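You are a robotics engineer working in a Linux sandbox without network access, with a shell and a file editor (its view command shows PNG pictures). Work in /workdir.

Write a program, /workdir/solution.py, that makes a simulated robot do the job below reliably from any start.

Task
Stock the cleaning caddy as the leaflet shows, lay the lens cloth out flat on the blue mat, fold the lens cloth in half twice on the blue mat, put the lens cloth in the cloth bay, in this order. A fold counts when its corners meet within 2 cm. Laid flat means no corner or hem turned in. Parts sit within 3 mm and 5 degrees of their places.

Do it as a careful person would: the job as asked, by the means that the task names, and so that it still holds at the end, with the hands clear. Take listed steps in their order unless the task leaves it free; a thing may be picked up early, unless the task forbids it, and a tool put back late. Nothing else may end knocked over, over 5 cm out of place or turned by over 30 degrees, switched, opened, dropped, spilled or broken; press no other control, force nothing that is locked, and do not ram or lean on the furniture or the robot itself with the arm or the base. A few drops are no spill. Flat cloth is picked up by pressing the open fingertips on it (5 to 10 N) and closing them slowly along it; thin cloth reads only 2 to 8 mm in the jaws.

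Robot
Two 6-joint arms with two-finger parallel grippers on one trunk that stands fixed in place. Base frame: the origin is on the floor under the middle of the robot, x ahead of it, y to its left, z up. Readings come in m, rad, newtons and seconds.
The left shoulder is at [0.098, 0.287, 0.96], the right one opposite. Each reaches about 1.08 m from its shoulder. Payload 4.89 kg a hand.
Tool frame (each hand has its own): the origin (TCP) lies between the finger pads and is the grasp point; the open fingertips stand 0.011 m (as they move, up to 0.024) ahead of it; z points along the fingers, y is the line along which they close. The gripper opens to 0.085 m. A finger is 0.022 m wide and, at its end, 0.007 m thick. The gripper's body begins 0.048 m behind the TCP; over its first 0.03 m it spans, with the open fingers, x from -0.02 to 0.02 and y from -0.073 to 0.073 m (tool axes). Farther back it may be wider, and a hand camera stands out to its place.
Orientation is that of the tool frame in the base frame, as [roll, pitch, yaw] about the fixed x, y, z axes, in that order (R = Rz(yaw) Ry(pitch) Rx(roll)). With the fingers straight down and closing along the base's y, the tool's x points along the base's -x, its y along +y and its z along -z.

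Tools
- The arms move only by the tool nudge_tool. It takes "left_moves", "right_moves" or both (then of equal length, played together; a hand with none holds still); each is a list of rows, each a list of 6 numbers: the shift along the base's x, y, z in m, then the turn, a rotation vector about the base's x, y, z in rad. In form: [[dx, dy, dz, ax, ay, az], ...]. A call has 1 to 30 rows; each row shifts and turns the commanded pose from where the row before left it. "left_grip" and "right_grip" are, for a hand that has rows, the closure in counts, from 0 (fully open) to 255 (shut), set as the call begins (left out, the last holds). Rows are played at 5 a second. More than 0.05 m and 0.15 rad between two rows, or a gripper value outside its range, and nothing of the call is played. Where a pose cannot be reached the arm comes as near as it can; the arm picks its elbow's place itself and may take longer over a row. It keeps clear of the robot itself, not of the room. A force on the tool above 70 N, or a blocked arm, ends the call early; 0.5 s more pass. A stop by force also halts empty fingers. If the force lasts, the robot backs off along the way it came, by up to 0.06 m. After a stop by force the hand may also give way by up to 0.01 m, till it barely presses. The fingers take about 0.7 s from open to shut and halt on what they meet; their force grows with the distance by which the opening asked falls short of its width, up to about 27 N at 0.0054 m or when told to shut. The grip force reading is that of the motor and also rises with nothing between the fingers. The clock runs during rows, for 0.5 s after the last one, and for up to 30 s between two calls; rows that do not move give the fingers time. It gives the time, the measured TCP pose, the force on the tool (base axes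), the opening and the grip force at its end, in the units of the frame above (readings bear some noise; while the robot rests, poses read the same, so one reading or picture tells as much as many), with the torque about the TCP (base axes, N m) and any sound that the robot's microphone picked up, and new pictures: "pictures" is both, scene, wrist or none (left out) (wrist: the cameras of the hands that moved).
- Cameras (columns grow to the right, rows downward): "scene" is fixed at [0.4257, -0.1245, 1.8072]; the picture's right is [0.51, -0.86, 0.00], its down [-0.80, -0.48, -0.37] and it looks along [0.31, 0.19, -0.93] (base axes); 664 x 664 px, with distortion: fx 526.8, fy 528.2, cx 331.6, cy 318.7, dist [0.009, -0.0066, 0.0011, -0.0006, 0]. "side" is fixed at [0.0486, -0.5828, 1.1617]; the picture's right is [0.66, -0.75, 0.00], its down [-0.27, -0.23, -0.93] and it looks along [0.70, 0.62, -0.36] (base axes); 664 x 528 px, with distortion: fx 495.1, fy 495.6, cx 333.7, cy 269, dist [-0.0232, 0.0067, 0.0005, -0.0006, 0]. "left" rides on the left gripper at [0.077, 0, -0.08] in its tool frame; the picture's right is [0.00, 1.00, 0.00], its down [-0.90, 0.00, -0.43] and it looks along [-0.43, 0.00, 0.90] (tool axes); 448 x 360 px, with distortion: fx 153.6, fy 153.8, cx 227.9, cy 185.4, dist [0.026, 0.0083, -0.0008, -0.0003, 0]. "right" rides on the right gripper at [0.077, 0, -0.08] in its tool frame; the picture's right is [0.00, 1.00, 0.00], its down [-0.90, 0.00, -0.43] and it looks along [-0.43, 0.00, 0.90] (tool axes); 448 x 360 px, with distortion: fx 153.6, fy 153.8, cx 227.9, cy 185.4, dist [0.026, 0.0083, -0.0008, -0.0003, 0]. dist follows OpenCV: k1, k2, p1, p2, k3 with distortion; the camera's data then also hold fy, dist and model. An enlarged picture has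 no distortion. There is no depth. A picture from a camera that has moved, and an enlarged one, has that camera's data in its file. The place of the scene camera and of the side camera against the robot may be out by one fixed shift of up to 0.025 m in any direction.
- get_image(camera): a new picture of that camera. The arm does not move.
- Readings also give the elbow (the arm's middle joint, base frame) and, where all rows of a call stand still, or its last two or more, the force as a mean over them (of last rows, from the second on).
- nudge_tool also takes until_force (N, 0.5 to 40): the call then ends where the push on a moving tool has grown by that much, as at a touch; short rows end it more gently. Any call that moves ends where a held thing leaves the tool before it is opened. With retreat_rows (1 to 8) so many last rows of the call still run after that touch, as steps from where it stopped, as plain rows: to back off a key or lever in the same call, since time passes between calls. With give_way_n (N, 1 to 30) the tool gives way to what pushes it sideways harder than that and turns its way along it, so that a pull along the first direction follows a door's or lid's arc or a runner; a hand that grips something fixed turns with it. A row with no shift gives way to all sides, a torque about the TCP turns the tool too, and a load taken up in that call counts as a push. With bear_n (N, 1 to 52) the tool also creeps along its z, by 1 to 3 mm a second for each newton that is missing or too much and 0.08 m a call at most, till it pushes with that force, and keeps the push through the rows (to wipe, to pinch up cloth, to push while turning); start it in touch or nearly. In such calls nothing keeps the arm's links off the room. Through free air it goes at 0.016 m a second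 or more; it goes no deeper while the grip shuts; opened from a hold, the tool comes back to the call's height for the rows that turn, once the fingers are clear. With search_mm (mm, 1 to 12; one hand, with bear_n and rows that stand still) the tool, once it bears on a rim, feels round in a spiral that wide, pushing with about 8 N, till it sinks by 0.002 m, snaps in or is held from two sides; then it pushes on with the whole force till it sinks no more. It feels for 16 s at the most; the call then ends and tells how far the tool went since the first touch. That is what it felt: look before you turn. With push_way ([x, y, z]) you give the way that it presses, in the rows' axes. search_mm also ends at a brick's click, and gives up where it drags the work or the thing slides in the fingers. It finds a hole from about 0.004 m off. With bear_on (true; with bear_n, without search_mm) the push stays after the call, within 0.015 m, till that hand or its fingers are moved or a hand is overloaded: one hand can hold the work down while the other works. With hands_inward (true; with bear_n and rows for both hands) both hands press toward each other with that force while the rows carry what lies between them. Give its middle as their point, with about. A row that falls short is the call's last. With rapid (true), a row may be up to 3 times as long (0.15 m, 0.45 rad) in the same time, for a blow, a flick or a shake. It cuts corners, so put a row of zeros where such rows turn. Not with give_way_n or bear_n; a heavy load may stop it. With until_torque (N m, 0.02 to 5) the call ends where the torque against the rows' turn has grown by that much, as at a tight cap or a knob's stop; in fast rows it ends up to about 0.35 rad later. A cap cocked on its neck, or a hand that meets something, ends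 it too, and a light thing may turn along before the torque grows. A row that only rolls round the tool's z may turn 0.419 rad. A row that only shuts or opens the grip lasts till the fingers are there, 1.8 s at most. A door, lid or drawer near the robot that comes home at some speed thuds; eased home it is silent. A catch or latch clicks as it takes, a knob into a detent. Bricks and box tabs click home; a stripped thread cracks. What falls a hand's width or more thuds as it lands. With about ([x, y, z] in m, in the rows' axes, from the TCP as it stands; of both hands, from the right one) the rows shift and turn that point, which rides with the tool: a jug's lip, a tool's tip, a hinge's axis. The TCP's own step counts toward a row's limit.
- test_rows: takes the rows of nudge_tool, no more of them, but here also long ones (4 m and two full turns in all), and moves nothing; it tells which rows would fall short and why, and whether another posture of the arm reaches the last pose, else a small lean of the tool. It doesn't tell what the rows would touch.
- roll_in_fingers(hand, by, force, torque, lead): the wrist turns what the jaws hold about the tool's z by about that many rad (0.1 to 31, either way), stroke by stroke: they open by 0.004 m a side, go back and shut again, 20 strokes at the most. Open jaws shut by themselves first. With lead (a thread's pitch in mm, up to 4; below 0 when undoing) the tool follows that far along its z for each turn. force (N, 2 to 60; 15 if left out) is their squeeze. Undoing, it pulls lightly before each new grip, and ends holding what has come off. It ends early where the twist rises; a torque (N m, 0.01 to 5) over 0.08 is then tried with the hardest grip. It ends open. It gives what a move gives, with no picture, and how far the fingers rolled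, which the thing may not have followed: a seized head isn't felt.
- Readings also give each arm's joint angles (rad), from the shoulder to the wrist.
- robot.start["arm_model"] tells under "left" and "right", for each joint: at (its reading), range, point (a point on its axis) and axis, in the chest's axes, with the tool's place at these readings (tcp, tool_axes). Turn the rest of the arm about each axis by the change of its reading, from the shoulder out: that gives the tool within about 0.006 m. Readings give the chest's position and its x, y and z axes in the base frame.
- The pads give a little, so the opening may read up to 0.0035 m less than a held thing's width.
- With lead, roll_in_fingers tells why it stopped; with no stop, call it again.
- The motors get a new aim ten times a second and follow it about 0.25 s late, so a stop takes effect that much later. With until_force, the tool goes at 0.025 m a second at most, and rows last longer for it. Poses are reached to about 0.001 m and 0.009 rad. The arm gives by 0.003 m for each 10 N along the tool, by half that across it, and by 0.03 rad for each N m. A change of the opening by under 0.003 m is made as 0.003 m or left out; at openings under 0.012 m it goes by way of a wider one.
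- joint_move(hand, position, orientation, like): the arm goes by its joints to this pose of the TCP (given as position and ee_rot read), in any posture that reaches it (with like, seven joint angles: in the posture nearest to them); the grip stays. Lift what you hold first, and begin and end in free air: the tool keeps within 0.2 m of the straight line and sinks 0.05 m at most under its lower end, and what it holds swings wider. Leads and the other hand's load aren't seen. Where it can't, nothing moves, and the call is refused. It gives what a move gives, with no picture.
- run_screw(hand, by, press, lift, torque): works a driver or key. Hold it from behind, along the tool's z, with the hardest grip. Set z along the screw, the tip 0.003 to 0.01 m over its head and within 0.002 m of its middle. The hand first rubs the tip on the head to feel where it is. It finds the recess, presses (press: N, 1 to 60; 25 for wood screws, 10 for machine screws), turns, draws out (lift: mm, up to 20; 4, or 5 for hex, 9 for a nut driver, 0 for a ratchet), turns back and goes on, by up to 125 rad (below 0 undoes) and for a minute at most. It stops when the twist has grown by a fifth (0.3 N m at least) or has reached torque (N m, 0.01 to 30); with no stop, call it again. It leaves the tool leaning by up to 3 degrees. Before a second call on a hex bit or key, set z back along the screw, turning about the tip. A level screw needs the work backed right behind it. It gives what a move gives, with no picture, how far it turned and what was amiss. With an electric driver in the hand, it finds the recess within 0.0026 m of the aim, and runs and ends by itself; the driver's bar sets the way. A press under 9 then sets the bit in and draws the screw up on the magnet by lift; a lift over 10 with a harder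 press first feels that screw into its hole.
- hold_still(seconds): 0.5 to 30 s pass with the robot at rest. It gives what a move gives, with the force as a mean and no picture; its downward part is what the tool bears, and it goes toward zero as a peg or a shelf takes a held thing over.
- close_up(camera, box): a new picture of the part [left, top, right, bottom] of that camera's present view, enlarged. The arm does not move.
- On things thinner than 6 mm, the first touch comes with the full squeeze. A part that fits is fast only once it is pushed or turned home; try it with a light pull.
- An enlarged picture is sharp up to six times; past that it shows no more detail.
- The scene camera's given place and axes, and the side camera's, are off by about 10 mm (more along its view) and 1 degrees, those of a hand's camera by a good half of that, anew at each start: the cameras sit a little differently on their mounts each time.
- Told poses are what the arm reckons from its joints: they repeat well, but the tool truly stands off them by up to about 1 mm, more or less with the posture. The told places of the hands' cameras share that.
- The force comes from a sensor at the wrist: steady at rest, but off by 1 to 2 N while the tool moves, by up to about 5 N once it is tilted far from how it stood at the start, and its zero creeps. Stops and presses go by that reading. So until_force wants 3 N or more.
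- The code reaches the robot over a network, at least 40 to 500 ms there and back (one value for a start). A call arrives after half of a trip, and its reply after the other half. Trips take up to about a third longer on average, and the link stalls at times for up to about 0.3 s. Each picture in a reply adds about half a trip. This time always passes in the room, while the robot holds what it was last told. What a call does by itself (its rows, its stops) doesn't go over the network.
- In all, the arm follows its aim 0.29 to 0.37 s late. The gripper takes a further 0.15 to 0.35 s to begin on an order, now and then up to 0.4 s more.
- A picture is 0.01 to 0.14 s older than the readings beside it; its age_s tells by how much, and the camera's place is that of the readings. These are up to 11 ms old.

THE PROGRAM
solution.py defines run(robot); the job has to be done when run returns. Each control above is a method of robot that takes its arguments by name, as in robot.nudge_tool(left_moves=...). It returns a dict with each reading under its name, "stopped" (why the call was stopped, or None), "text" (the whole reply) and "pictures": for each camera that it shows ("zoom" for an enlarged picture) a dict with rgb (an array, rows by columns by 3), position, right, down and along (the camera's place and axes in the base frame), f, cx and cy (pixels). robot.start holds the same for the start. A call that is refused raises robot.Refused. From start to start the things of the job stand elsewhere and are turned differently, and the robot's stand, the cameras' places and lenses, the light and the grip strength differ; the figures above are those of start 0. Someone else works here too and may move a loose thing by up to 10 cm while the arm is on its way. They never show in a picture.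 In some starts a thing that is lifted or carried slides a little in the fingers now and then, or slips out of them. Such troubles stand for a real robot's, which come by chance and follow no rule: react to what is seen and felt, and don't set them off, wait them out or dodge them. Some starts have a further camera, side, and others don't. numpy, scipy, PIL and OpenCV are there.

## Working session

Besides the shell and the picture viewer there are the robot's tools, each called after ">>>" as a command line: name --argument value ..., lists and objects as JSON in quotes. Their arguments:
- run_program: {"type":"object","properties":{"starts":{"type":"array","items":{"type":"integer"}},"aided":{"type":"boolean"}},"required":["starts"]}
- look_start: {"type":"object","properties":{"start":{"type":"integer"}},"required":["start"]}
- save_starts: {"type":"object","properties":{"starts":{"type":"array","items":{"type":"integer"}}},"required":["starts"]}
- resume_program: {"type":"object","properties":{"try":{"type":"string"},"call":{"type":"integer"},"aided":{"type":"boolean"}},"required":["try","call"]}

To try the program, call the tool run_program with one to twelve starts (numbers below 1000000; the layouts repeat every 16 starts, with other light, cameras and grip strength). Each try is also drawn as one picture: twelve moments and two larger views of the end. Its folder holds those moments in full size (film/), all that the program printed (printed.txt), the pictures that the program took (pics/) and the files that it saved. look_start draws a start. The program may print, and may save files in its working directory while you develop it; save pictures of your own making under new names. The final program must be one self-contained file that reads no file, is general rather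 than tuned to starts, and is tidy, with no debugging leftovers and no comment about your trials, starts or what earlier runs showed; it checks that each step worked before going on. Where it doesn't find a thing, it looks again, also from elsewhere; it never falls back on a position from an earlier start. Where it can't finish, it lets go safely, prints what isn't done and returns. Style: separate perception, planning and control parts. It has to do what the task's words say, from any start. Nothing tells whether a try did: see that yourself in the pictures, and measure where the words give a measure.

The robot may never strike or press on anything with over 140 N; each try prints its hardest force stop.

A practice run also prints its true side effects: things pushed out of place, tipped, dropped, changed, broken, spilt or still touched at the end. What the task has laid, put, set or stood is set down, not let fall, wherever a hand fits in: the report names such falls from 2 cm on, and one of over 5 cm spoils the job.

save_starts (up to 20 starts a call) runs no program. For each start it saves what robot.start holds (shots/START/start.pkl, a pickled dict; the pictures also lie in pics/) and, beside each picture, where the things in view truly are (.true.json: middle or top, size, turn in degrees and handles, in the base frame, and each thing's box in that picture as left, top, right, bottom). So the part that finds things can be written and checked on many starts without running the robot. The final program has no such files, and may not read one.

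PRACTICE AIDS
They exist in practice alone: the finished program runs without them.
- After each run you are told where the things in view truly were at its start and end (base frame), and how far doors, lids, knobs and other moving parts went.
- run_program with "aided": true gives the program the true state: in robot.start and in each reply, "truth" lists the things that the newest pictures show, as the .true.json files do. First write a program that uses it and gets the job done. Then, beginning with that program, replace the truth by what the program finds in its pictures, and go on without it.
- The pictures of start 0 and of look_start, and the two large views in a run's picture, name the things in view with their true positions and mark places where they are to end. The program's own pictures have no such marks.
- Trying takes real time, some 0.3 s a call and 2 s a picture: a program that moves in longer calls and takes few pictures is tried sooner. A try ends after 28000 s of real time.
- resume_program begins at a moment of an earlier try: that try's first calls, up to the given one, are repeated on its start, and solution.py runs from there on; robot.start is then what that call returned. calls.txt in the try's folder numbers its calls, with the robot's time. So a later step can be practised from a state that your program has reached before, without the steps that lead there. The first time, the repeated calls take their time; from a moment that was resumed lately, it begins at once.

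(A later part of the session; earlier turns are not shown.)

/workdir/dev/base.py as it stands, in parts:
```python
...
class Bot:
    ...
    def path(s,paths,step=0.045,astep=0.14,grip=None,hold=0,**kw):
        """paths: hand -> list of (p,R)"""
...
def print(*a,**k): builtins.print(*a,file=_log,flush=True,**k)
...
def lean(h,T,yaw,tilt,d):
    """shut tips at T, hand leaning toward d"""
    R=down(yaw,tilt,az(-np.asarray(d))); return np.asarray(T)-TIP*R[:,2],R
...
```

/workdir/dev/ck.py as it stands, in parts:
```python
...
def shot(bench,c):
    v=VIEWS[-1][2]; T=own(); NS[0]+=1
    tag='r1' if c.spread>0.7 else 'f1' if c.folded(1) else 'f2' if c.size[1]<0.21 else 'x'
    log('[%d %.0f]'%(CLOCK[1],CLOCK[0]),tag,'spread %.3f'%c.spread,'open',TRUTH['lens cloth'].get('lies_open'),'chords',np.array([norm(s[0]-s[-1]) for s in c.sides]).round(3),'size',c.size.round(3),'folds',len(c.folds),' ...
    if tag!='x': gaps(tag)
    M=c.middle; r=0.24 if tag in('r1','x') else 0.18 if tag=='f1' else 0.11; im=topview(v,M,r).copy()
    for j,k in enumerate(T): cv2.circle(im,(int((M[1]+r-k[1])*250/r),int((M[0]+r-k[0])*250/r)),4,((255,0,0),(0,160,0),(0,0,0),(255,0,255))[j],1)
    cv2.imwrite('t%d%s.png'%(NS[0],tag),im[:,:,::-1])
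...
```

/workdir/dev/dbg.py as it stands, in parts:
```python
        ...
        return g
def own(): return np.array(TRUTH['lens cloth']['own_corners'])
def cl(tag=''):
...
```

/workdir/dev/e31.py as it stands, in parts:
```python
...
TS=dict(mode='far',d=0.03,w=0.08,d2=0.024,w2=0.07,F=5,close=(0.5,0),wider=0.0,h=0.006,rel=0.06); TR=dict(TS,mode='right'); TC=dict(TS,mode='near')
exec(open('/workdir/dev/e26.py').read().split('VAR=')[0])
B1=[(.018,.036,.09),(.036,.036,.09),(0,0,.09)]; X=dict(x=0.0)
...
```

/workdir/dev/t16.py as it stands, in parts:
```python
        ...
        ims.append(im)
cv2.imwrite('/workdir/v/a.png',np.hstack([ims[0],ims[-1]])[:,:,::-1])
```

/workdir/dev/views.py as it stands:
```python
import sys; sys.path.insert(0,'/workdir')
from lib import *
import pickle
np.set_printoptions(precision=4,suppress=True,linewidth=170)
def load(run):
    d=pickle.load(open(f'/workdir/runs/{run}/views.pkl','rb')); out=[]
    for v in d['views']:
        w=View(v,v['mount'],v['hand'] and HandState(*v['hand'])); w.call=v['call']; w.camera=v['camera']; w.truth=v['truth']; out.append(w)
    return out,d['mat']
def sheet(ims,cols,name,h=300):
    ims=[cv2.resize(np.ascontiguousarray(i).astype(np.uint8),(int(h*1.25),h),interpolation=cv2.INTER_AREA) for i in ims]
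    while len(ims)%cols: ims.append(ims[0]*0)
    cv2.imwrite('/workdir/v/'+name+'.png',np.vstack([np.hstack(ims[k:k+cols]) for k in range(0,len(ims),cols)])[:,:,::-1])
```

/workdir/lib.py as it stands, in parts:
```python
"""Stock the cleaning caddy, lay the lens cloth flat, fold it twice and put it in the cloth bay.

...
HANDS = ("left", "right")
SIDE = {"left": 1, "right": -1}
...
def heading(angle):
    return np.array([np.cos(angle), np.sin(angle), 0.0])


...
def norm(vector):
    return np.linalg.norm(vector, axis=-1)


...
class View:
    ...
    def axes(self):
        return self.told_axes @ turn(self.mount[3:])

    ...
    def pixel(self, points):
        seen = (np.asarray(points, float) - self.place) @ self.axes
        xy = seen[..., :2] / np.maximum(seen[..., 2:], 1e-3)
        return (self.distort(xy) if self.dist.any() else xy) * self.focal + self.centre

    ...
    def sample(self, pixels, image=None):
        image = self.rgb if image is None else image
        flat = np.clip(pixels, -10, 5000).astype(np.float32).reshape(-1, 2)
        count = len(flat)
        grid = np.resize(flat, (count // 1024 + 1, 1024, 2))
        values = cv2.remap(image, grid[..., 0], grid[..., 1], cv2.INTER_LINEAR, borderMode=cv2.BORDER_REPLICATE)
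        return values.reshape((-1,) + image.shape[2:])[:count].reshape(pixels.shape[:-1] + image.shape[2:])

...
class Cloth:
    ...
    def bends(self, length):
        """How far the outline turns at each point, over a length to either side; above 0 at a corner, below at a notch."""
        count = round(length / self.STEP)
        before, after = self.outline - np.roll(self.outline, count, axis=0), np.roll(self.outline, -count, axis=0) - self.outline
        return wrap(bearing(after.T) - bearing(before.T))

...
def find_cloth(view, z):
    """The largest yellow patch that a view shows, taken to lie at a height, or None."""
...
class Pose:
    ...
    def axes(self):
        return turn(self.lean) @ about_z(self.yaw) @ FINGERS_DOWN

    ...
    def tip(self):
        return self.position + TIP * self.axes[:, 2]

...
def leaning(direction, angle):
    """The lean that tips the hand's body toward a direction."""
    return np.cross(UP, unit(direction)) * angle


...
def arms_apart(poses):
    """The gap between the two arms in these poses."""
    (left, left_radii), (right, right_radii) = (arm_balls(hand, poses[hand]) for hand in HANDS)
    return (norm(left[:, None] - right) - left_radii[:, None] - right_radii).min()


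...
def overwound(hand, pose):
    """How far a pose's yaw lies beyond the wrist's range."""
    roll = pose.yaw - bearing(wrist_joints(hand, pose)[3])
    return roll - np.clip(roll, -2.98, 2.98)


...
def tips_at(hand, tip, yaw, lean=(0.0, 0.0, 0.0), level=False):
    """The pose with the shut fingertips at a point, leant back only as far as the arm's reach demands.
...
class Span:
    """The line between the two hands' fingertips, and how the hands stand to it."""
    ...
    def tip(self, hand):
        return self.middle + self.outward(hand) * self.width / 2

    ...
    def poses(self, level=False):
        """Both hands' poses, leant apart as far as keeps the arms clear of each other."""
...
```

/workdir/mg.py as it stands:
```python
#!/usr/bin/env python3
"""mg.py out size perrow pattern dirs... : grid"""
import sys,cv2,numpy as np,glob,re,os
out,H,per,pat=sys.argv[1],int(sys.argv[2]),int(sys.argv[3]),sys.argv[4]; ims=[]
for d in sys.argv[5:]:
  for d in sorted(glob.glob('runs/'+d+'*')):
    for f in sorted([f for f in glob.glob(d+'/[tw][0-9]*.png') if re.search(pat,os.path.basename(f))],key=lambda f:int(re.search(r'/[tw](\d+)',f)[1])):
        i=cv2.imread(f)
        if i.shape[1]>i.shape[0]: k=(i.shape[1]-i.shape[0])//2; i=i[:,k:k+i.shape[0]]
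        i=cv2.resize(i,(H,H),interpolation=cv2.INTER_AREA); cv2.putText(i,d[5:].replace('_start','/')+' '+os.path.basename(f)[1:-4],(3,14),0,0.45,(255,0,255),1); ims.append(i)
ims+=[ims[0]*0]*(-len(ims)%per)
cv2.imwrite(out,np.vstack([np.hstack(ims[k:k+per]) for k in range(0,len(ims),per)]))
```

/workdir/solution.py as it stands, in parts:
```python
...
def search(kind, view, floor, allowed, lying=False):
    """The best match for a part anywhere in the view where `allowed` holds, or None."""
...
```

```bash
cd /workdir && cat > /tmp/t3.py <<'E'
import sys,glob,os; sys.path.insert(0,'/workdir/dev')
from views import *
ims=[]
for d in sorted(glob.glob('/workdir/runs/03[789]_*')):
    r=os.path.basename(d)
    if not os.path.exists(d+'/views.pkl'): continue
    V,mat=load(r)
    for v in V:
        if v.camera!='scene' or v.dist.any() or 'lens cloth' not in v.truth: continue
        t=v.truth['lens cloth']
        if t.get('lies_open',0)<0.85: continue
        c=find_cloth(v,0.7445)
        if not c or c.spread<0.8: continue
        T=np.array(t['own_corners']); K=c.outline[c.corners]
        e=np.array([norm((T-k)[:,:2]).min() for k in K])*1000
        b=np.degrees(np.pi-maximum_filter1d(c.bends(0.016),7,mode='wrap')[c.corners])
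        ch=np.array([norm(s[0]-s[-1]) for s in c.sides])
        print(r,v.call,'open',t['lies_open'],'spr %.3f'%c.spread,'folds',len(c.folds),'ch',(ch*1000).round().astype(int),'ang',b.round().astype(int),'err',e.round().astype(int),'z',((T[:,2]-0.742)*1000).round().astype(int),'top',t.get('top_z'))
        M=c.middle; a=np.linspace(.19,-.19,220); X,Y=np.meshgrid(M[0]+a,M[1]+a,indexing='ij'); im=v.sample(v.pixel(np.stack([X,Y,X*0+.744],-1))).astype(np.uint8).copy()
        cv2.putText(im,r[1:].replace('_start','/')+' %d'%v.call,(2,12),0,0.4,(255,0,255),1); ims.append(im)
ims+=[ims[0]*0]*(-len(ims)%8)
cv2.imwrite('/workdir/v/a.png',np.vstack([np.hstack(ims[k:k+8]) for k in range(0,len(ims),8)])[:,:,::-1])
E
python3 /tmp/t3.py
```

```text
037_start1 96 open 0.98 spr 0.935 folds 27 ch [286 289 294 293] ang [95 87 44 98] err [3 5 2 3] z [15  2  1  1] top 0.757
037_start14 88 open 1.0 spr 0.950 folds 22 ch [298 288 294 292] ang [98 88 67 96] err [3 4 5 2] z [9 3 4 1] top 0.751
037_start17 104 open 0.99 spr 0.933 folds 6 ch [284 287 296 294] ang [95 84 67 99] err [2 5 4 3] z [2 1 1 1] top 0.756
037_start18 84 open 1.0 spr 0.945 folds 0 ch [298 287 299 289] ang [103  88  68  95] err [2 2 5 4] z [1 3 7 1] top 0.75
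037_start2 80 open 1.0 spr 0.939 folds 42 ch [298 288 298 291] ang [107  87  42  96] err [4 2 1 3] z [11  5  9  1] top 0.753
037_start30 88 open 1.0 spr 0.951 folds 0 ch [296 292 299 293] ang [101  79  77  95] err [3 1 3 4] z [1 3 3 1] top 0.748
037_start33 84 open 0.99 spr 0.940 folds 21 ch [298 289 294 295] ang [94 83 48 97] err [2 2 2 2] z [11  6  1  1] top 0.753
037_start34 76 open 1.0 spr 0.939 folds 125 ch [298 288 292 293] ang [101  83  56  95] err [3 3 3 2] z [13  3  6  1] top 0.755
037_start46 84 open 1.0 spr 0.939 folds 5 ch [298 291 293 292] ang [101  89  44  97] err [4 3 4 2] z [16  5  7  1] top 0.758
037_start49 84 open 1.0 spr 0.939 folds 43 ch [299 289 294 293] ang [96 92 39 96] err [3 2 1 3] z [11  4  2  1] top 0.755
037_start62 80 open 1.0 spr 0.954 folds 4 ch [298 292 297 294] ang [96 91 60 98] err [4 2 5 3] z [9 8 2 1] top 0.753
037_start78 88 open 1.0 spr 0.946 folds 9 ch [296 288 299 293] ang [109  84  58  97] err [2 2 4 3] z [2 4 4 1] top 0.752
038_start1 108 open 0.99 spr 0.932 folds 46 ch [283 282 298 294] ang [92 81 65 96] err [3 7 3 3] z [1 1 1 2] top 0.755
038_start14 84 open 1.0 spr 0.945 folds 44 ch [296 288 294 293] ang [103  85  67  95] err [3 3 2 2] z [13  1  3  1] top 0.755
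038_start17 84 open 1.0 spr 0.949 folds 0 ch [296 291 296 291] ang [107  86  76  96] err [4 3 3 3] z [1 2 6 3] top 0.75
038_start2 88 open 1.0 spr 0.946 folds 7 ch [298 293 293 292] ang [102  87  59  96] err [4 2 6 3] z [12  5  7  1] top 0.754
038_start33 84 open 1.0 spr 0.939 folds 36 ch [297 284 296 294] ang [93 86 50 99] err [3 2 1 2] z [14  2  1  1] top 0.756
038_start34 92 open 0.96 spr 0.909 folds 42 ch [300 291 288 279] ang [96 87 62 91] err [3 3 3 5] z [4 5 1 4] top 0.761
038_start46 92 open 1.0 spr 0.944 folds 8 ch [298 289 298 290] ang [106  87  56  95] err [2 3 1 3] z [5 5 5 1] top 0.751
038_start49 80 open 1.0 spr 0.940 folds 23 ch [297 289 291 295] ang [95 86 54 99] err [3 2 4 2] z [10  5  1  1] top 0.752
038_start62 80 open 0.99 spr 0.941 folds 120 ch [297 285 295 294] ang [97 84 57 97] err [4 2 3 4] z [10  4  1  1] top 0.752
038_start78 84 open 1.0 spr 0.938 folds 8 ch [298 289 292 293] ang [95 88 54 97] err [3 2 4 2] z [9 4 2 1] top 0.751
039_start1 100 open 0.94 spr 0.879 folds 870 ch [280 273 292 296] ang [95 75 49 94] err [3 4 3 3] z [5 1 2 1] top 0.766
039_start1 118 open 1.0 spr 0.941 folds 1153 ch [290 295 286 294] ang [94 93 89 84] err [4 2 3 3] z [1 1 3 2] top 0.757
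039_start1 136 open 0.99 spr 0.937 folds 603 ch [289 282 284 297] ang [ 85 101  90  76] err [5 2 2 4] z [1 1 3 4] top 0.757
039_start1 154 open 0.98 spr 0.904 folds 1911 ch [288 295 285 280] ang [89 91 87 74] err [4 2 3 1] z [1 1 2 1] top 0.763
039_start1 157 open 0.98 spr 0.904 folds 1906 ch [289 295 285 279] ang [90 92 88 73] err [4 2 3 2] z [1 1 2 1] top 0.763
039_start1 175 open 0.98 spr 0.922 folds 883 ch [283 297 287 290] ang [99 89 94 90] err [5 2 4 5] z [1 1 1 1] top 0.758
039_start14 89 open 0.99 spr 0.927 folds 310 ch [296 280 291 294] ang [98 89 61 99] err [3 3 2 2] z [14  4  5  1] top 0.756
039_start14 107 open 1.0 spr 0.938 folds 812 ch [288 295 286 295] ang [90 86 75 92] err [4 3 2 4] z [7 3 3 1] top 0.756
039_start14 126 open 1.0 spr 0.946 folds 46 ch [290 296 289 283] ang [94 94 92 77] err [5 3 2 5] z [8 2 5 1] top 0.755
039_start17 88 open 0.99 spr 0.940 folds 68 ch [295 296 295 292] ang [95 91 82 96] err [3 2 3 3] z [1 2 3 1] top 0.756
039_start18 84 open 0.95 spr 0.890 folds 1236 ch [299 278 281 293] ang [100  87  48  95] err [2 2 1 4] z [7 3 4 2] top 0.76
039_start18 102 open 0.98 spr 0.926 folds 850 ch [292 298 285 293] ang [78 90 82 85] err [4 2 3 4] z [3 2 8 1] top 0.758
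039_start18 120 open 1.0 spr 0.934 folds 493 ch [293 298 287 292] ang [78 90 81 86] err [4 1 4 4] z [2 3 8 1] top 0.758
039_start18 138 open 1.0 spr 0.938 folds 13 ch [289 298 290 288] ang [110  87  83  49] err [3 2 2 5] z [ 4  1 13  5] top 0.757
039_start2 84 open 0.98 spr 0.923 folds 964 ch [298 282 293 295] ang [103  92  38  94] err [4 2 3 2] z [16  6  6  1] top 0.758
039_start2 102 open 0.99 spr 0.941 folds 789 ch [295 298 287 294] ang [81 94 73 86] err [5 3 1 4] z [6 4 6 3] top 0.758
039_start2 120 open 0.98 spr 0.934 folds 168 ch [286 278 294 292] ang [108  70  90  74] err [3 3 2 4] z [7 1 9 5] top 0.763
039_start30 89 open 0.98 spr 0.920 folds 32 ch [296 276 292 293] ang [99 85 49 97] err [3 1 3 3] z [14  4  4  1] top 0.756
039_start33 147 open 0.96 spr 0.906 folds 412 ch [276 288 296 295] ang [94 69 67 96] err [2 4 4 2] z [2 1 1 1] top 0.76
039_start46 89 open 0.99 spr 0.925 folds 6 ch [298 280 291 293] ang [99 89 55 97] err [3 3 2 3] z [15  3  4  1] top 0.757
039_start49 88 open 0.98 spr 0.925 folds 0 ch [299 274 292 294] ang [102  90  61  95] err [3 3 1 2] z [8 3 4 1] top 0.754
039_start49 106 open 0.99 spr 0.933 folds 0 ch [293 297 284 295] ang [82 89 74 77] err [5 2 0 5] z [6 3 7 2] top 0.758
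```

View /workdir/v/a.png

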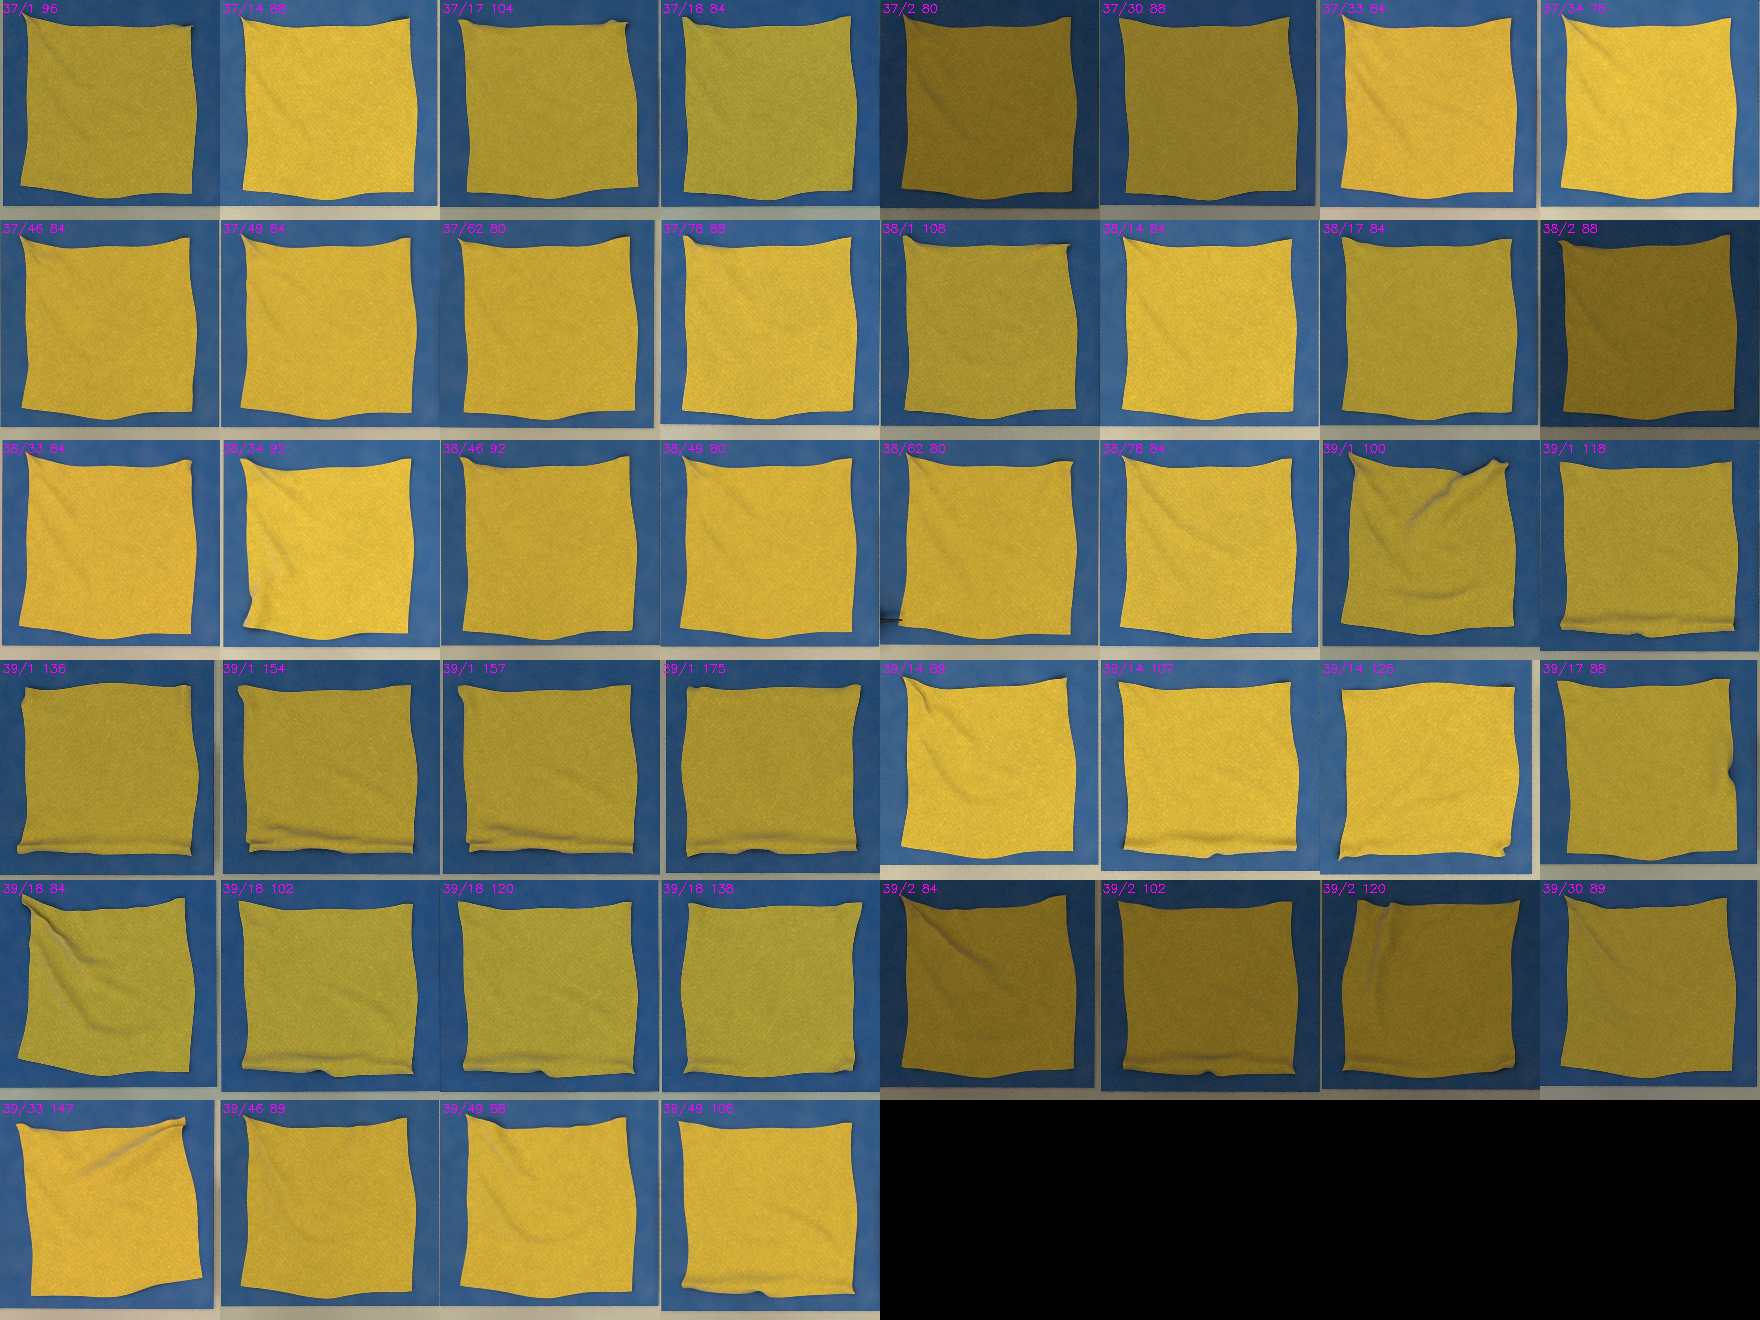

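```bash
cd /workdir && python3 - <<'E'
import re
s=open('runs/038_start14/solution.py').read()
for name in ('lay_by_corners','draw_taut','lay_down','take_corner','trail','let_go'):
    m=re.search(r'\ndef %s\(.*?(?=\n\n\n)'%name,s,re.S); print(m and m.group(0))
print(re.findall(r'BASE=dict\(.*',s))
E
grep -h taut runs/03[789]*/log.txt | tr '\n' ';'; echo; grep -E 'taut|hang cloth' -A3 runs/039_start18/log.txt | head -20
```

```text
def lay_by_corners(bench, corners):
    """Lift the cloth by the two corners in the hands, untwisting it, and lay it on the mat from the near edge on."""
    body, span = bench.body, span_now(bench.body)
    yaws = np.array([body.pose(hand).yaw + corner_turn(hand, corner) for hand, corner in zip(HANDS, corners)])
    top = Span(bench.point(-0.12, 0, CLOTH + 0.033), np.pi / 2, 0.255, yaws - np.pi / 2)
    if follow(body, [span, replace(span.shifted(UP * 0.08), width=min(span.width, top.width)), top]):
        top = draw_taut(body, top, CLOTH)
        if lay_down(body, top, replace(top, middle=bench.point(0.128, 0, CLOTH_THICKNESS)), AHEAD, 0.29, 0.004):
            let_go(body, HANDS, AHEAD)

def draw_taut(body, span, most):
    """Part the hands till the cloth pulls at them; gives the span a little short of that."""
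    count = int(min(30, (most - span.width) / 0.003))
    if count > 0:
        body.shift({hand: span.outward(hand) * 0.0015 * count for hand in HANDS}, count, until_force=4)
    log('taut %.3f'%span_now(body).width,[body.opening(h) for h in HANDS]); cl('hang')
    return replace(span, width=span_now(body).width - 0.006)

def lay_down(body, top, end, direction, length, height, drag=0.0):
    """From where the cloth hangs, draw it over the mat to the span's end place."""
    way = [replace(end.shifted(shift), tilt=share * end.tilt) for shift, share in trail(direction, length, height, drag)]
    if not both_hold(body) or not follow(body, [top, *way[:-1]]):
        return False
    body.move({hand: [on_fingertips(pose)] for hand, pose in way[-1].poses().items()}, step=0.01)
    return True

def take_corner(bench, hand, corner):
    """Close the jaws across a corner, a little lower each time, so that they catch the top layer alone."""
    body = bench.body
    depth, first, least = PAR['corner'][hand]
    pose = corner_grip(hand, corner, depth)
    if come_over(body, {hand: pose}, 0.04):
        return False
    room = 2 * pose.tip[2] - on_fingertips(pose).tip[2] - bench.floor(corner.point)
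    for drop in np.arange(first, min(first + 0.008, room), 0.0012):
        body.move({hand: [pose.raised(-drop)]}, {hand: 0.04}, step=0.015, rest=1)
        body.jaws({hand: 0.02})
        body.jaws({hand: 0.0})
        log('   squeeze',hand,'%.4f'%drop,body.tip(hand),body.opening(hand))
        if body.opening(hand) > least:
            break
        body.jaws({hand: 0.04})
    else:
        body.move({hand: [pose.raised(0.01)]}, {hand: 0.03})
        pinch(body, {hand: corner_grip(hand, corner, 0.024).raised(CLOTH_THICKNESS - room)}, 0.03)
    body.move({hand: [pose.raised(0.02)]}, step=0.015)
    return holds(body, hand)

def trail(direction, length, height, drag=0.0):
    """The way that lays down what hangs by that length: shifts from its end, each with the share of the hand's last tilt."""
    return [(UP * up - direction * back, share) for back, up, share in
            ((length + 0.02 + drag, length + 0.03, 0), (length + 0.01 + 0.8 * drag, length, 0), (length, length - 0.03, 0),
             (0.045, 0.037, 1), (0.005, height + 0.01, 1), (0, height, 1))]

def let_go(body, hands, away=np.zeros(3), opening=0.035):
    body.stay(hands, 2, dict.fromkeys(hands, opening))
    poses = {hand: body.pose(hand) for hand in hands}
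    body.move({hand: [pose.shifted(away * 0.015 + UP * 0.025), tips_at(hand, pose.tip + UP * 0.09, pose.yaw, pose.lean)]
               for hand, pose in poses.items()}, step=0.025)
[]
taut 0.296 [0.0019, 0.0019];taut 0.296 [0.0019, 0.0016];taut 0.284 [0.0015, 0.0015];taut 0.291 [0.0023, 0.002];taut 0.291 [0.0021, 0.0021];taut 0.284 [0.002, 0.0025];taut 0.282 [0.0024, 0.002];taut 0.295 [0.0023, 0.0021];taut 0.295 [0.0025, 0.0022];taut 0.291 [0.0021, 0.0021];taut 0.296 [0.002, 0.0015];taut 0.289 [0.0022, 0.0022];taut 0.289 [0.0019, 0.0015];taut 0.295 [0.0026, 0.0019];taut 0.276 [0.002, 0.0015];taut 0.292 [0.0003, 0.002];taut 0.287 [0.0021, 0.0021];taut 0.289 [0.0024, 0.0015];taut 0.288 [0.0023, 0.0021];taut 0.290 [0.0022, 0.0022];taut 0.290 [0.0025, 0.0025];taut 0.286 [0.002, 0.0015];taut 0.292 [0.0025, 0.0022];taut 0.278 [0.0019, 0.0019];taut 0.278 [0.0019, 0.0019];taut 0.277 [0.002, 0.0015];taut 0.278 [0.002, 0.002];taut 0.278 [0.0021, 0.0021];taut 0.278 [0.002, 0.002];taut 0.277 [0.002, 0.002];taut 0.280 [0.0025, 0.0022];taut 0.278 [0.0021, 0.0021];
taut 0.278 [0.002, 0.002]
[76 131] hang cloth [[0.763, 0.072, 1.069], [0.749, -0.216, 1.077], [0.736, -0.199, 0.783], [0.757, 0.08, 0.818]] 0.16 1.083
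[84 147] r1 spread 0.890 open 0.95 chords [0.299 0.278 0.28  0.295] size [0.303 0.31 ] folds 1238 flat False
GAP r1   D-A (-282  11  -5) C-B (-301  -7   1)
span [ 0.7227 -0.0725  0.7444] 1.50 0.264 True [array([0., 0.]), array([0., 0.])]
```

```bash
cd /workdir && python3 mg.py v/a.png 300 6 '^t.*(f1).png' 039_start14 039_start18 039_start2 ; grep -E 'seen|GAP f1|overhang| r1 |^PINCH|^span' runs/039_start{14,18,2}/log.txt | cut -c10-200
```

```text
start14/log.txt:PINCH [0.0026] Al[9 7 7]
start14/log.txt:PINCH [0.0019] Br[1 0 4]
start14/log.txt:[89 156] r1 spread 0.927 open 0.99 chords [0.296 0.28  0.291 0.295] size [0.3   0.312] folds 314 flat False
start14/log.txt:GAP r1   D-A (-293   3 -13) C-B (-300 -11   1)
start14/log.txt:span [ 0.6636 -0.0719  0.7441] 1.55 0.266 True [array([0., 0.]), array([0., 0.])]
start14/log.txt:PINCH [0.0026, 0.0026] Dl[ 0 15 -1] Cr[ -1 -15  -1]
start14/log.txt:[107 188] r1 spread 0.939 open 1.0 chords [0.288 0.295 0.286 0.295] size [0.306 0.308] folds 812 flat False
start14/log.txt:GAP r1   D-A (-291  -8  -6) C-B (-293  -7   0)
start14/log.txt:span [0.8093 0.0699 0.7441] 0.03 0.259 True [array([ 0.0056, -0.1799]), array([ 0.0012, -0.04  ])]
start14/log.txt:PINCH [0.0026, 0.0026] Al[17  1  2] Dr[-20   0  -3]
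start14/log.txt:[126 227] r1 spread 0.947 open 1.0 chords [0.29  0.296 0.29  0.283] size [0.302 0.311] folds 45 flat True
start14/log.txt:GAP r1   D-A (  7 -289  -7) C-B (  3 -300   3)
start14/log.txt:span [ 0.6713 -0.0795  0.7441] 1.57 0.270 True [array([-0.,  0.]), array([0., 0.])]
start14/log.txt:PINCH [0.0026, 0.0019] Al[ 0 20  0] Dr[-1 -4  6]
start14/log.txt:   seen left B landed [15. 19.  6.] err [ 2. -3. -6.]
start14/log.txt:   seen right C landed [16. 37.  3.] err [-6. -4. -3.]
start14/log.txt:GAP f1   D-A (292  28  -3) C-B (299  21   3)
start14/log.txt:   overhang [-0.0054 -0.0082] near err [[5.0, 6.0, 1.0], [1.0, -14.0, 2.0]] far err [[8.0, -5.0, 4.0], [-3.0, -18.0, -1.0]]
start14/log.txt:GAP f1   D-A (292  28  -3) C-B (299  21   3)
start14/log.txt:   overhang [-0.0054 -0.0082] near err [[5.0, 6.0, 1.0], [1.0, -14.0, 2.0]] far err [[8.0, -5.0, 4.0], [-3.0, -18.0, -1.0]]
start14/log.txt:GAP f1   D-A (292  28  -3) C-B (299  21   3)
start14/log.txt:   overhang [-0.0054 -0.0082] near err [[5.0, 6.0, 1.0], [1.0, -14.0, 2.0]] far err [[8.0, -4.0, 4.0], [-3.0, -17.0, -1.0]]
start14/log.txt:GAP f1   D-A (292  28  -3) C-B (299  21   3)
start14/log.txt:GAP f1   D-A (292  28  -3) C-B (299  21   3)
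start14/log.txt:PINCH [0.0013]
start14/log.txt:PINCH [0.0032] Cl[ 50  21 -20] Dl[ 46 -16 -20]
start18/log.txt:PINCH [0.002] Al[18  3 -6]
start18/log.txt:PINCH [0.002] Br[0 0 2]
start18/log.txt:[84 147] r1 spread 0.890 open 0.95 chords [0.299 0.278 0.28  0.295] size [0.303 0.31 ] folds 1238 flat False
start18/log.txt:GAP r1   D-A (-282  11  -5) C-B (-301  -7   1)
start18/log.txt:span [ 0.7227 -0.0725  0.7444] 1.50 0.264 True [array([0., 0.]), array([0., 0.])]
start18/log.txt:PINCH [0.0023, 0.0023] Dl[ 2 18  0] Cr[ -1 -14   5]
start18/log.txt:[102 180] r1 spread 0.926 open 0.98 chords [0.292 0.298 0.285 0.293] size [0.303 0.307] folds 852 flat False
start18/log.txt:GAP r1   D-A (-291  -7  -2) C-B (-296  -2   6)
start18/log.txt:span [ 0.7229 -0.0726  0.7444] 1.53 0.260 True [array([0., 0.]), array([0., 0.])]
start18/log.txt:PINCH [0.0023, 0.0023] Dl[ 1 17 -1] Cr[ -1 -16   6]
start18/log.txt:[120 214] r1 spread 0.935 open 1.0 chords [0.293 0.298 0.287 0.293] size [0.303 0.31 ] folds 492 flat False
start18/log.txt:GAP r1   D-A (-294 -11  -1) C-B (-298  -6   5)
start18/log.txt:span [ 0.8578 -0.2112  0.7444] 3.15 0.265 True [array([ 0.0009, -0.08  ]), array([ 0.0022, -0.2   ])]
start18/log.txt:PINCH [0.0023, 0.0023] Cl[-19  -1   6] Br[ 4 -1 -3]
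start18/log.txt:[138 248] r1 spread 0.939 open 1.0 chords [0.289 0.298 0.29  0.288] size [0.301 0.313] folds 13 flat True
start18/log.txt:GAP r1   D-A ( -1 301   1) C-B ( -6 291  12)
start18/log.txt:span [ 0.7268 -0.0774  0.7444] 1.58 0.263 True [array([-0.,  0.]), array([0., 0.])]
start18/log.txt:PINCH [0.0023, 0.0023] Cl[-1 23  3] Br[-1 -3  0]
start18/log.txt:   seen left D landed [17. 22. -3.] err [5. 3. 3.]
start18/log.txt:   seen right A landed [22. 22. -1.] err [-6.  1.  1.]
start18/log.txt:GAP f1   D-A (-297  -2  -2) C-B (-285 -30  -5)
start18/log.txt:   overhang [ 0.0091 -0.0105] near err [[2.0, -13.0, 6.0], [0.0, 5.0, 3.0]] far err [[7.0, -7.0, -2.0], [-3.0, 3.0, 4.0]]
start18/log.txt:GAP f1   D-A (-297  -2  -2) C-B (-285 -30  -5)
start18/log.txt:   overhang [ 0.0089 -0.0101] near err [[2.0, -13.0, 6.0], [-0.0, 5.0, 3.0]] far err [[7.0, -6.0, -2.0], [-3.0, 4.0, 4.0]]
start18/log.txt:GAP f1   D-A (-297  -2  -2) C-B (-285 -30  -5)
start18/log.txt:   overhang [ 0.0094 -0.0102] near err [[2.0, -13.0, 6.0], [-0.0, 5.0, 3.0]] far err [[7.0, -6.0, -2.0], [-3.0, 4.0, 4.0]]
start18/log.txt:GAP f1   D-A (-297  -2  -2) C-B (-285 -30  -5)
start18/log.txt:GAP f1   D-A (-297  -2  -2) C-B (-285 -30  -5)
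start18/log.txt:PINCH [0.0]
start18/log.txt:GAP f1   D-A (-299  -7  -2) C-B (-288 -33  -3)
start18/log.txt:PINCH [0.002]
start2/log.txt:PINCH [0.0023] Al[7 6 7]
start2/log.txt:PINCH [0.0021] Br[-2  0  1]
start2/log.txt:[84 153] r1 spread 0.923 open 0.98 chords [0.298 0.282 0.293 0.294] size [0.301 0.315] folds 961 flat False
start2/log.txt:GAP r1   D-A (-292  -2 -15) C-B (-298 -15   0)
start2/log.txt:span [ 0.7192 -0.0804  0.7445] 1.56 0.266 True [array([0., 0.]), array([0., 0.])]
start2/log.txt:PINCH [0.0023, 0.0021] Dl[ 0 15  1] Cr[  0 -17   2]
start2/log.txt:[102 184] r1 spread 0.940 open 0.99 chords [0.295 0.298 0.286 0.295] size [0.302 0.31 ] folds 787 flat False
start2/log.txt:GAP r1   D-A (-290  -9  -3) C-B (-298  -6   2)
start2/log.txt:span [ 0.858  -0.2074  0.7445] 3.15 0.268 True [array([ 0.0002, -0.06  ]), array([ 0.0008, -0.22  ])]
start2/log.txt:PINCH [0.0023, 0.0023] Cl[-19   1   6] Br[ 3 -1 -1]
start2/log.txt:[120 218] r1 spread 0.934 open 0.98 chords [0.286 0.278 0.292 0.292] size [0.306 0.307] folds 168 flat True
start2/log.txt:GAP r1   D-A ( -1 281  -2) C-B ( -8 294   8)
start2/log.txt:span [ 0.725  -0.072   0.7445] 1.58 0.268 True [array([-0.,  0.]), array([0., 0.])]
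start2/log.txt:PINCH [0.0023, 0.0021] Cl[-1 15  1] Br[-1 -2  8]
start2/log.txt:   seen left D landed [46. 13. -2.] err [-12.   5.   2.]
start2/log.txt:   seen right A landed [30. 18. -1.] err [-8.  2.  1.]
start2/log.txt:GAP f1   D-A (-278  -5   0) C-B (-287 -21  -3)
start2/log.txt:   overhang [-0.001  -0.0301] near err [[9.0, 6.0, 4.0], [-7.0, -5.0, 4.0]] far err [[9.0, -4.0, 1.0], [2.0, 1.0, 4.0]]
start2/log.txt:GAP f1   D-A (-278  -5   0) C-B (-287 -21  -3)
start2/log.txt:   overhang [-0.0009 -0.03  ] near err [[9.0, 6.0, 4.0], [-7.0, -5.0, 4.0]] far err [[9.0, -4.0, 1.0], [2.0, 1.0, 4.0]]
start2/log.txt:GAP f1   D-A (-278  -5   0) C-B (-287 -21  -3)
start2/log.txt:   overhang [-0.001  -0.0303] near err [[9.0, 6.0, 4.0], [-7.0, -5.0, 4.0]] far err [[9.0, -4.0, 1.0], [2.0, 1.0, 4.0]]
start2/log.txt:GAP f1   D-A (-278  -5   0) C-B (-287 -21  -3)
start2/log.txt:GAP f1   D-A (-278  -5   0) C-B (-287 -21  -3)
start2/log.txt:PINCH [0.0021]
start2/log.txt:PINCH [0.0021] Al[ -5 -19   2] Bl[-41 -10 -18]
start2/log.txt:PINCH [0.0021] Cl[  0 -19   9]
```

View /workdir/v/a.png

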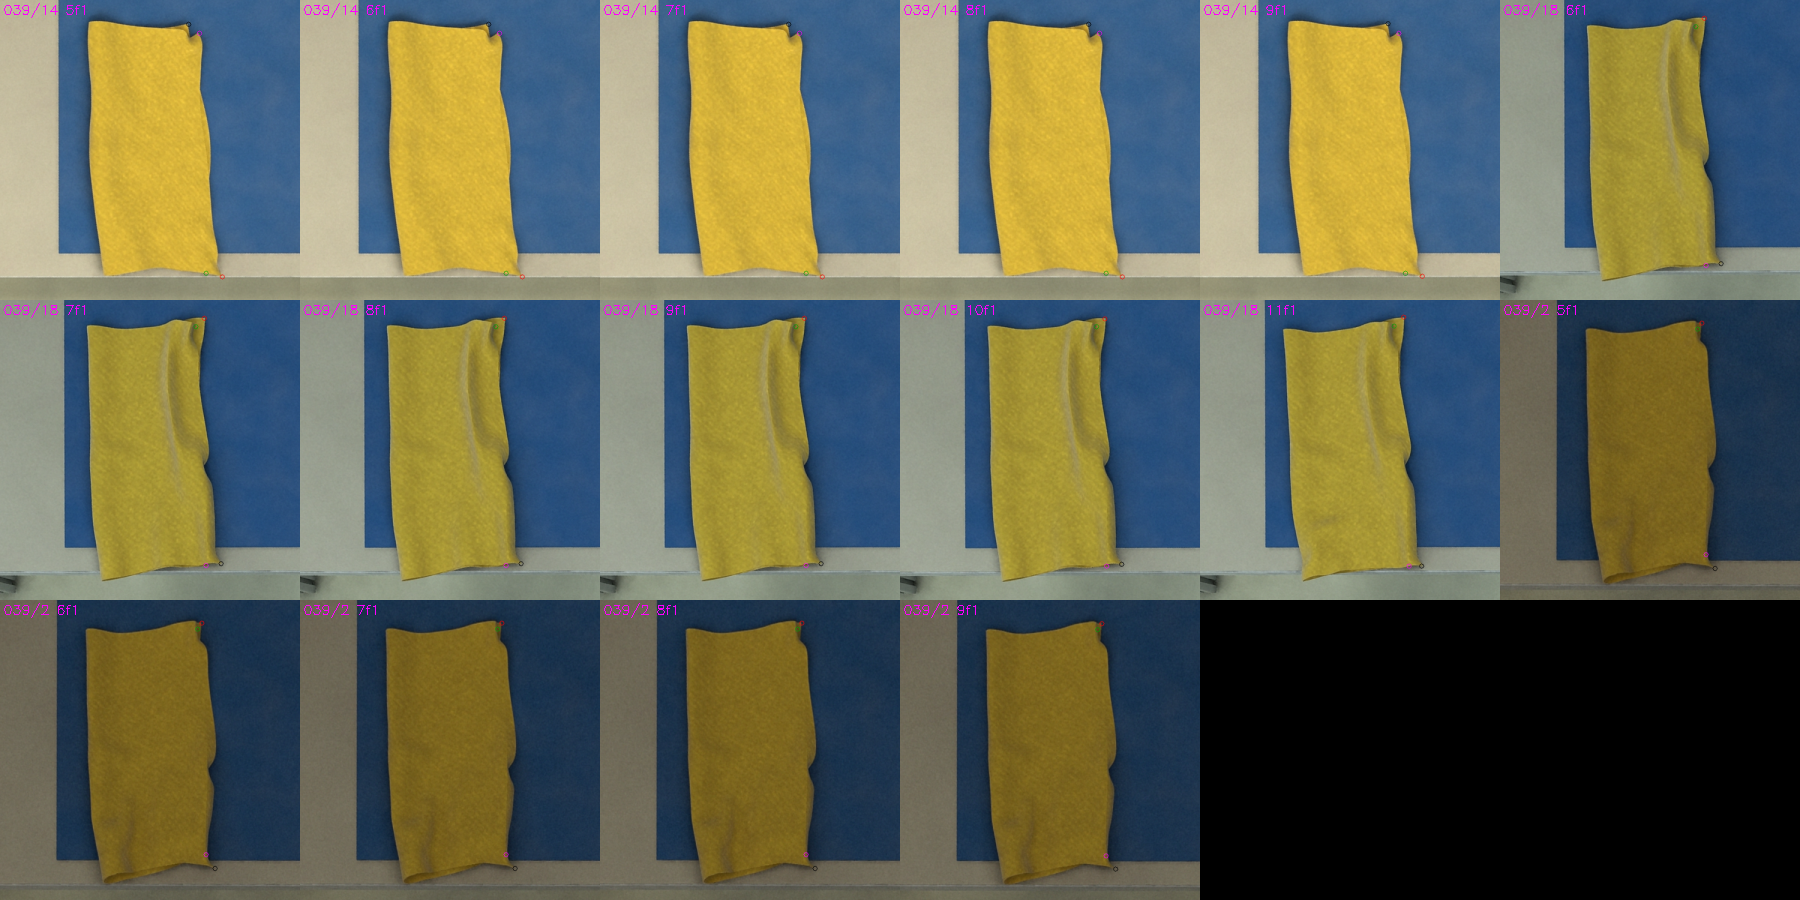

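```bash
cd /workdir && cat > /tmp/t4.py <<'E'
import sys; sys.path.insert(0,'/workdir')
from lib import *
np.set_printoptions(precision=4,suppress=True,linewidth=170)
for mx in (0.818,0.868):
  for w in (0.113,0.10,0.085):
    for th in (0.6,0.8,1.0):
        s=Span(np.array([mx-0.05,0,0.76]),np.pi/2,w,tilt=-th); P=s.poses()
        out=[]
        for f in np.arange(0,0.8,0.04):
            Q={h:tips_at(h,s.tip(h),np.pi/2+tw-SIDE[h]*f,leaning(heading(-SIDE[h]*f),-th)) for h,tw in zip(HANDS,s.twists)}
            if arms_apart(Q)>0.005: break
        print(mx,w,th,'lean',P['left'].lean[:2],'x axis',P['left'].axes[:,0],'y',P['left'].axes[:,1],'gap %.3f'%arms_apart(P),'| fan %.2f'%f,Q['left'].axes[:,0],[round(overwound(h,Q[h]),2) for h in HANDS])
E
python3 /tmp/t4.py
```

```text
0.818 0.113 0.6 lean [-0.04 -0.6 ] x axis [ 0.0116  0.9992 -0.0376] y [0.8254 0.0116 0.5645] gap 0.021 | fan 0.04 [ 0.04    0.9992 -0.    ] [np.float64(0.0), np.float64(0.0)]
0.818 0.113 0.8 lean [-0.04 -0.8 ] x axis [ 0.0152  0.9992 -0.0359] y [0.6967 0.0152 0.7172] gap 0.021 | fan 0.04 [ 0.04    0.9992 -0.    ] [np.float64(0.0), np.float64(0.0)]
0.818 0.113 1.0 lean [-0.04 -1.  ] x axis [ 0.0184  0.9993 -0.0336] y [0.5404 0.0184 0.8412] gap 0.022 | fan 0.04 [ 0.04    0.9992 -0.    ] [np.float64(0.0), np.float64(0.0)]
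0.818 0.1 0.6 lean [-0.04 -0.6 ] x axis [ 0.0116  0.9992 -0.0376] y [0.8254 0.0116 0.5645] gap 0.008 | fan 0.08 [0.0799 0.9968 0.    ] [np.float64(0.0), np.float64(0.0)]
0.818 0.1 0.8 lean [-0.04 -0.8 ] x axis [ 0.0152  0.9992 -0.0359] y [0.6967 0.0152 0.7172] gap 0.008 | fan 0.08 [0.0799 0.9968 0.    ] [np.float64(0.0), np.float64(0.0)]
0.818 0.1 1.0 lean [-0.04 -1.  ] x axis [ 0.0184  0.9993 -0.0336] y [0.5404 0.0184 0.8412] gap 0.009 | fan 0.04 [ 0.04    0.9992 -0.    ] [np.float64(0.0), np.float64(0.0)]
0.818 0.085 0.6 lean [-0.08 -0.6 ] x axis [ 0.0233  0.9969 -0.0752] y [0.8254 0.0233 0.564 ] gap 0.013 | fan 0.12 [0.1197 0.9928 0.    ] [np.float64(0.0), np.float64(0.0)]
0.818 0.085 0.8 lean [-0.08 -0.8 ] x axis [ 0.0303  0.997  -0.0717] y [0.6969 0.0303 0.7166] gap 0.012 | fan 0.12 [0.1197 0.9928 0.    ] [np.float64(0.0), np.float64(0.0)]
0.818 0.085 1.0 lean [-0.08 -1.  ] x axis [ 0.0368  0.9971 -0.0672] y [0.5406 0.0368 0.8405] gap 0.012 | fan 0.08 [ 0.0799  0.9968 -0.    ] [np.float64(0.0), np.float64(0.0)]
0.868 0.113 0.6 lean [-0.04 -0.6 ] x axis [ 0.0116  0.9992 -0.0376] y [0.8254 0.0116 0.5645] gap 0.022 | fan 0.04 [ 0.04    0.9992 -0.    ] [np.float64(0.0), np.float64(0.0)]
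0.868 0.113 0.8 lean [-0.04 -0.8 ] x axis [ 0.0152  0.9992 -0.0359] y [0.6967 0.0152 0.7172] gap 0.022 | fan 0.04 [ 0.04    0.9992 -0.    ] [np.float64(0.0), np.float64(0.0)]
0.868 0.113 1.0 lean [-0.04 -1.  ] x axis [ 0.0184  0.9993 -0.0336] y [0.5404 0.0184 0.8412] gap 0.023 | fan 0.04 [ 0.04    0.9992 -0.    ] [np.float64(0.0), np.float64(0.0)]
0.868 0.1 0.6 lean [-0.04 -0.6 ] x axis [ 0.0116  0.9992 -0.0376] y [0.8254 0.0116 0.5645] gap 0.009 | fan 0.08 [0.0799 0.9968 0.    ] [np.float64(0.0), np.float64(0.0)]
0.868 0.1 0.8 lean [-0.04 -0.8 ] x axis [ 0.0152  0.9992 -0.0359] y [0.6967 0.0152 0.7172] gap 0.009 | fan 0.08 [0.0799 0.9968 0.    ] [np.float64(0.0), np.float64(0.0)]
0.868 0.1 1.0 lean [-0.04 -1.  ] x axis [ 0.0184  0.9993 -0.0336] y [0.5404 0.0184 0.8412] gap 0.009 | fan 0.04 [ 0.04    0.9992 -0.    ] [np.float64(0.0), np.float64(0.0)]
0.868 0.085 0.6 lean [-0.08 -0.6 ] x axis [ 0.0233  0.9969 -0.0752] y [0.8254 0.0233 0.564 ] gap 0.014 | fan 0.12 [0.1197 0.9928 0.    ] [np.float64(0.0), np.float64(0.0)]
0.868 0.085 0.8 lean [-0.08 -0.8 ] x axis [ 0.0303  0.997  -0.0717] y [0.6969 0.0303 0.7166] gap 0.013 | fan 0.08 [0.0799 0.9968 0.    ] [np.float64(0.0), np.float64(0.0)]
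0.868 0.085 1.0 lean [-0.08 -1.  ] x axis [ 0.0368  0.9971 -0.0672] y [0.5406 0.0368 0.8405] gap 0.012 | fan 0.08 [ 0.0799  0.9968 -0.    ] [np.float64(0.0), np.float64(0.0)]
```

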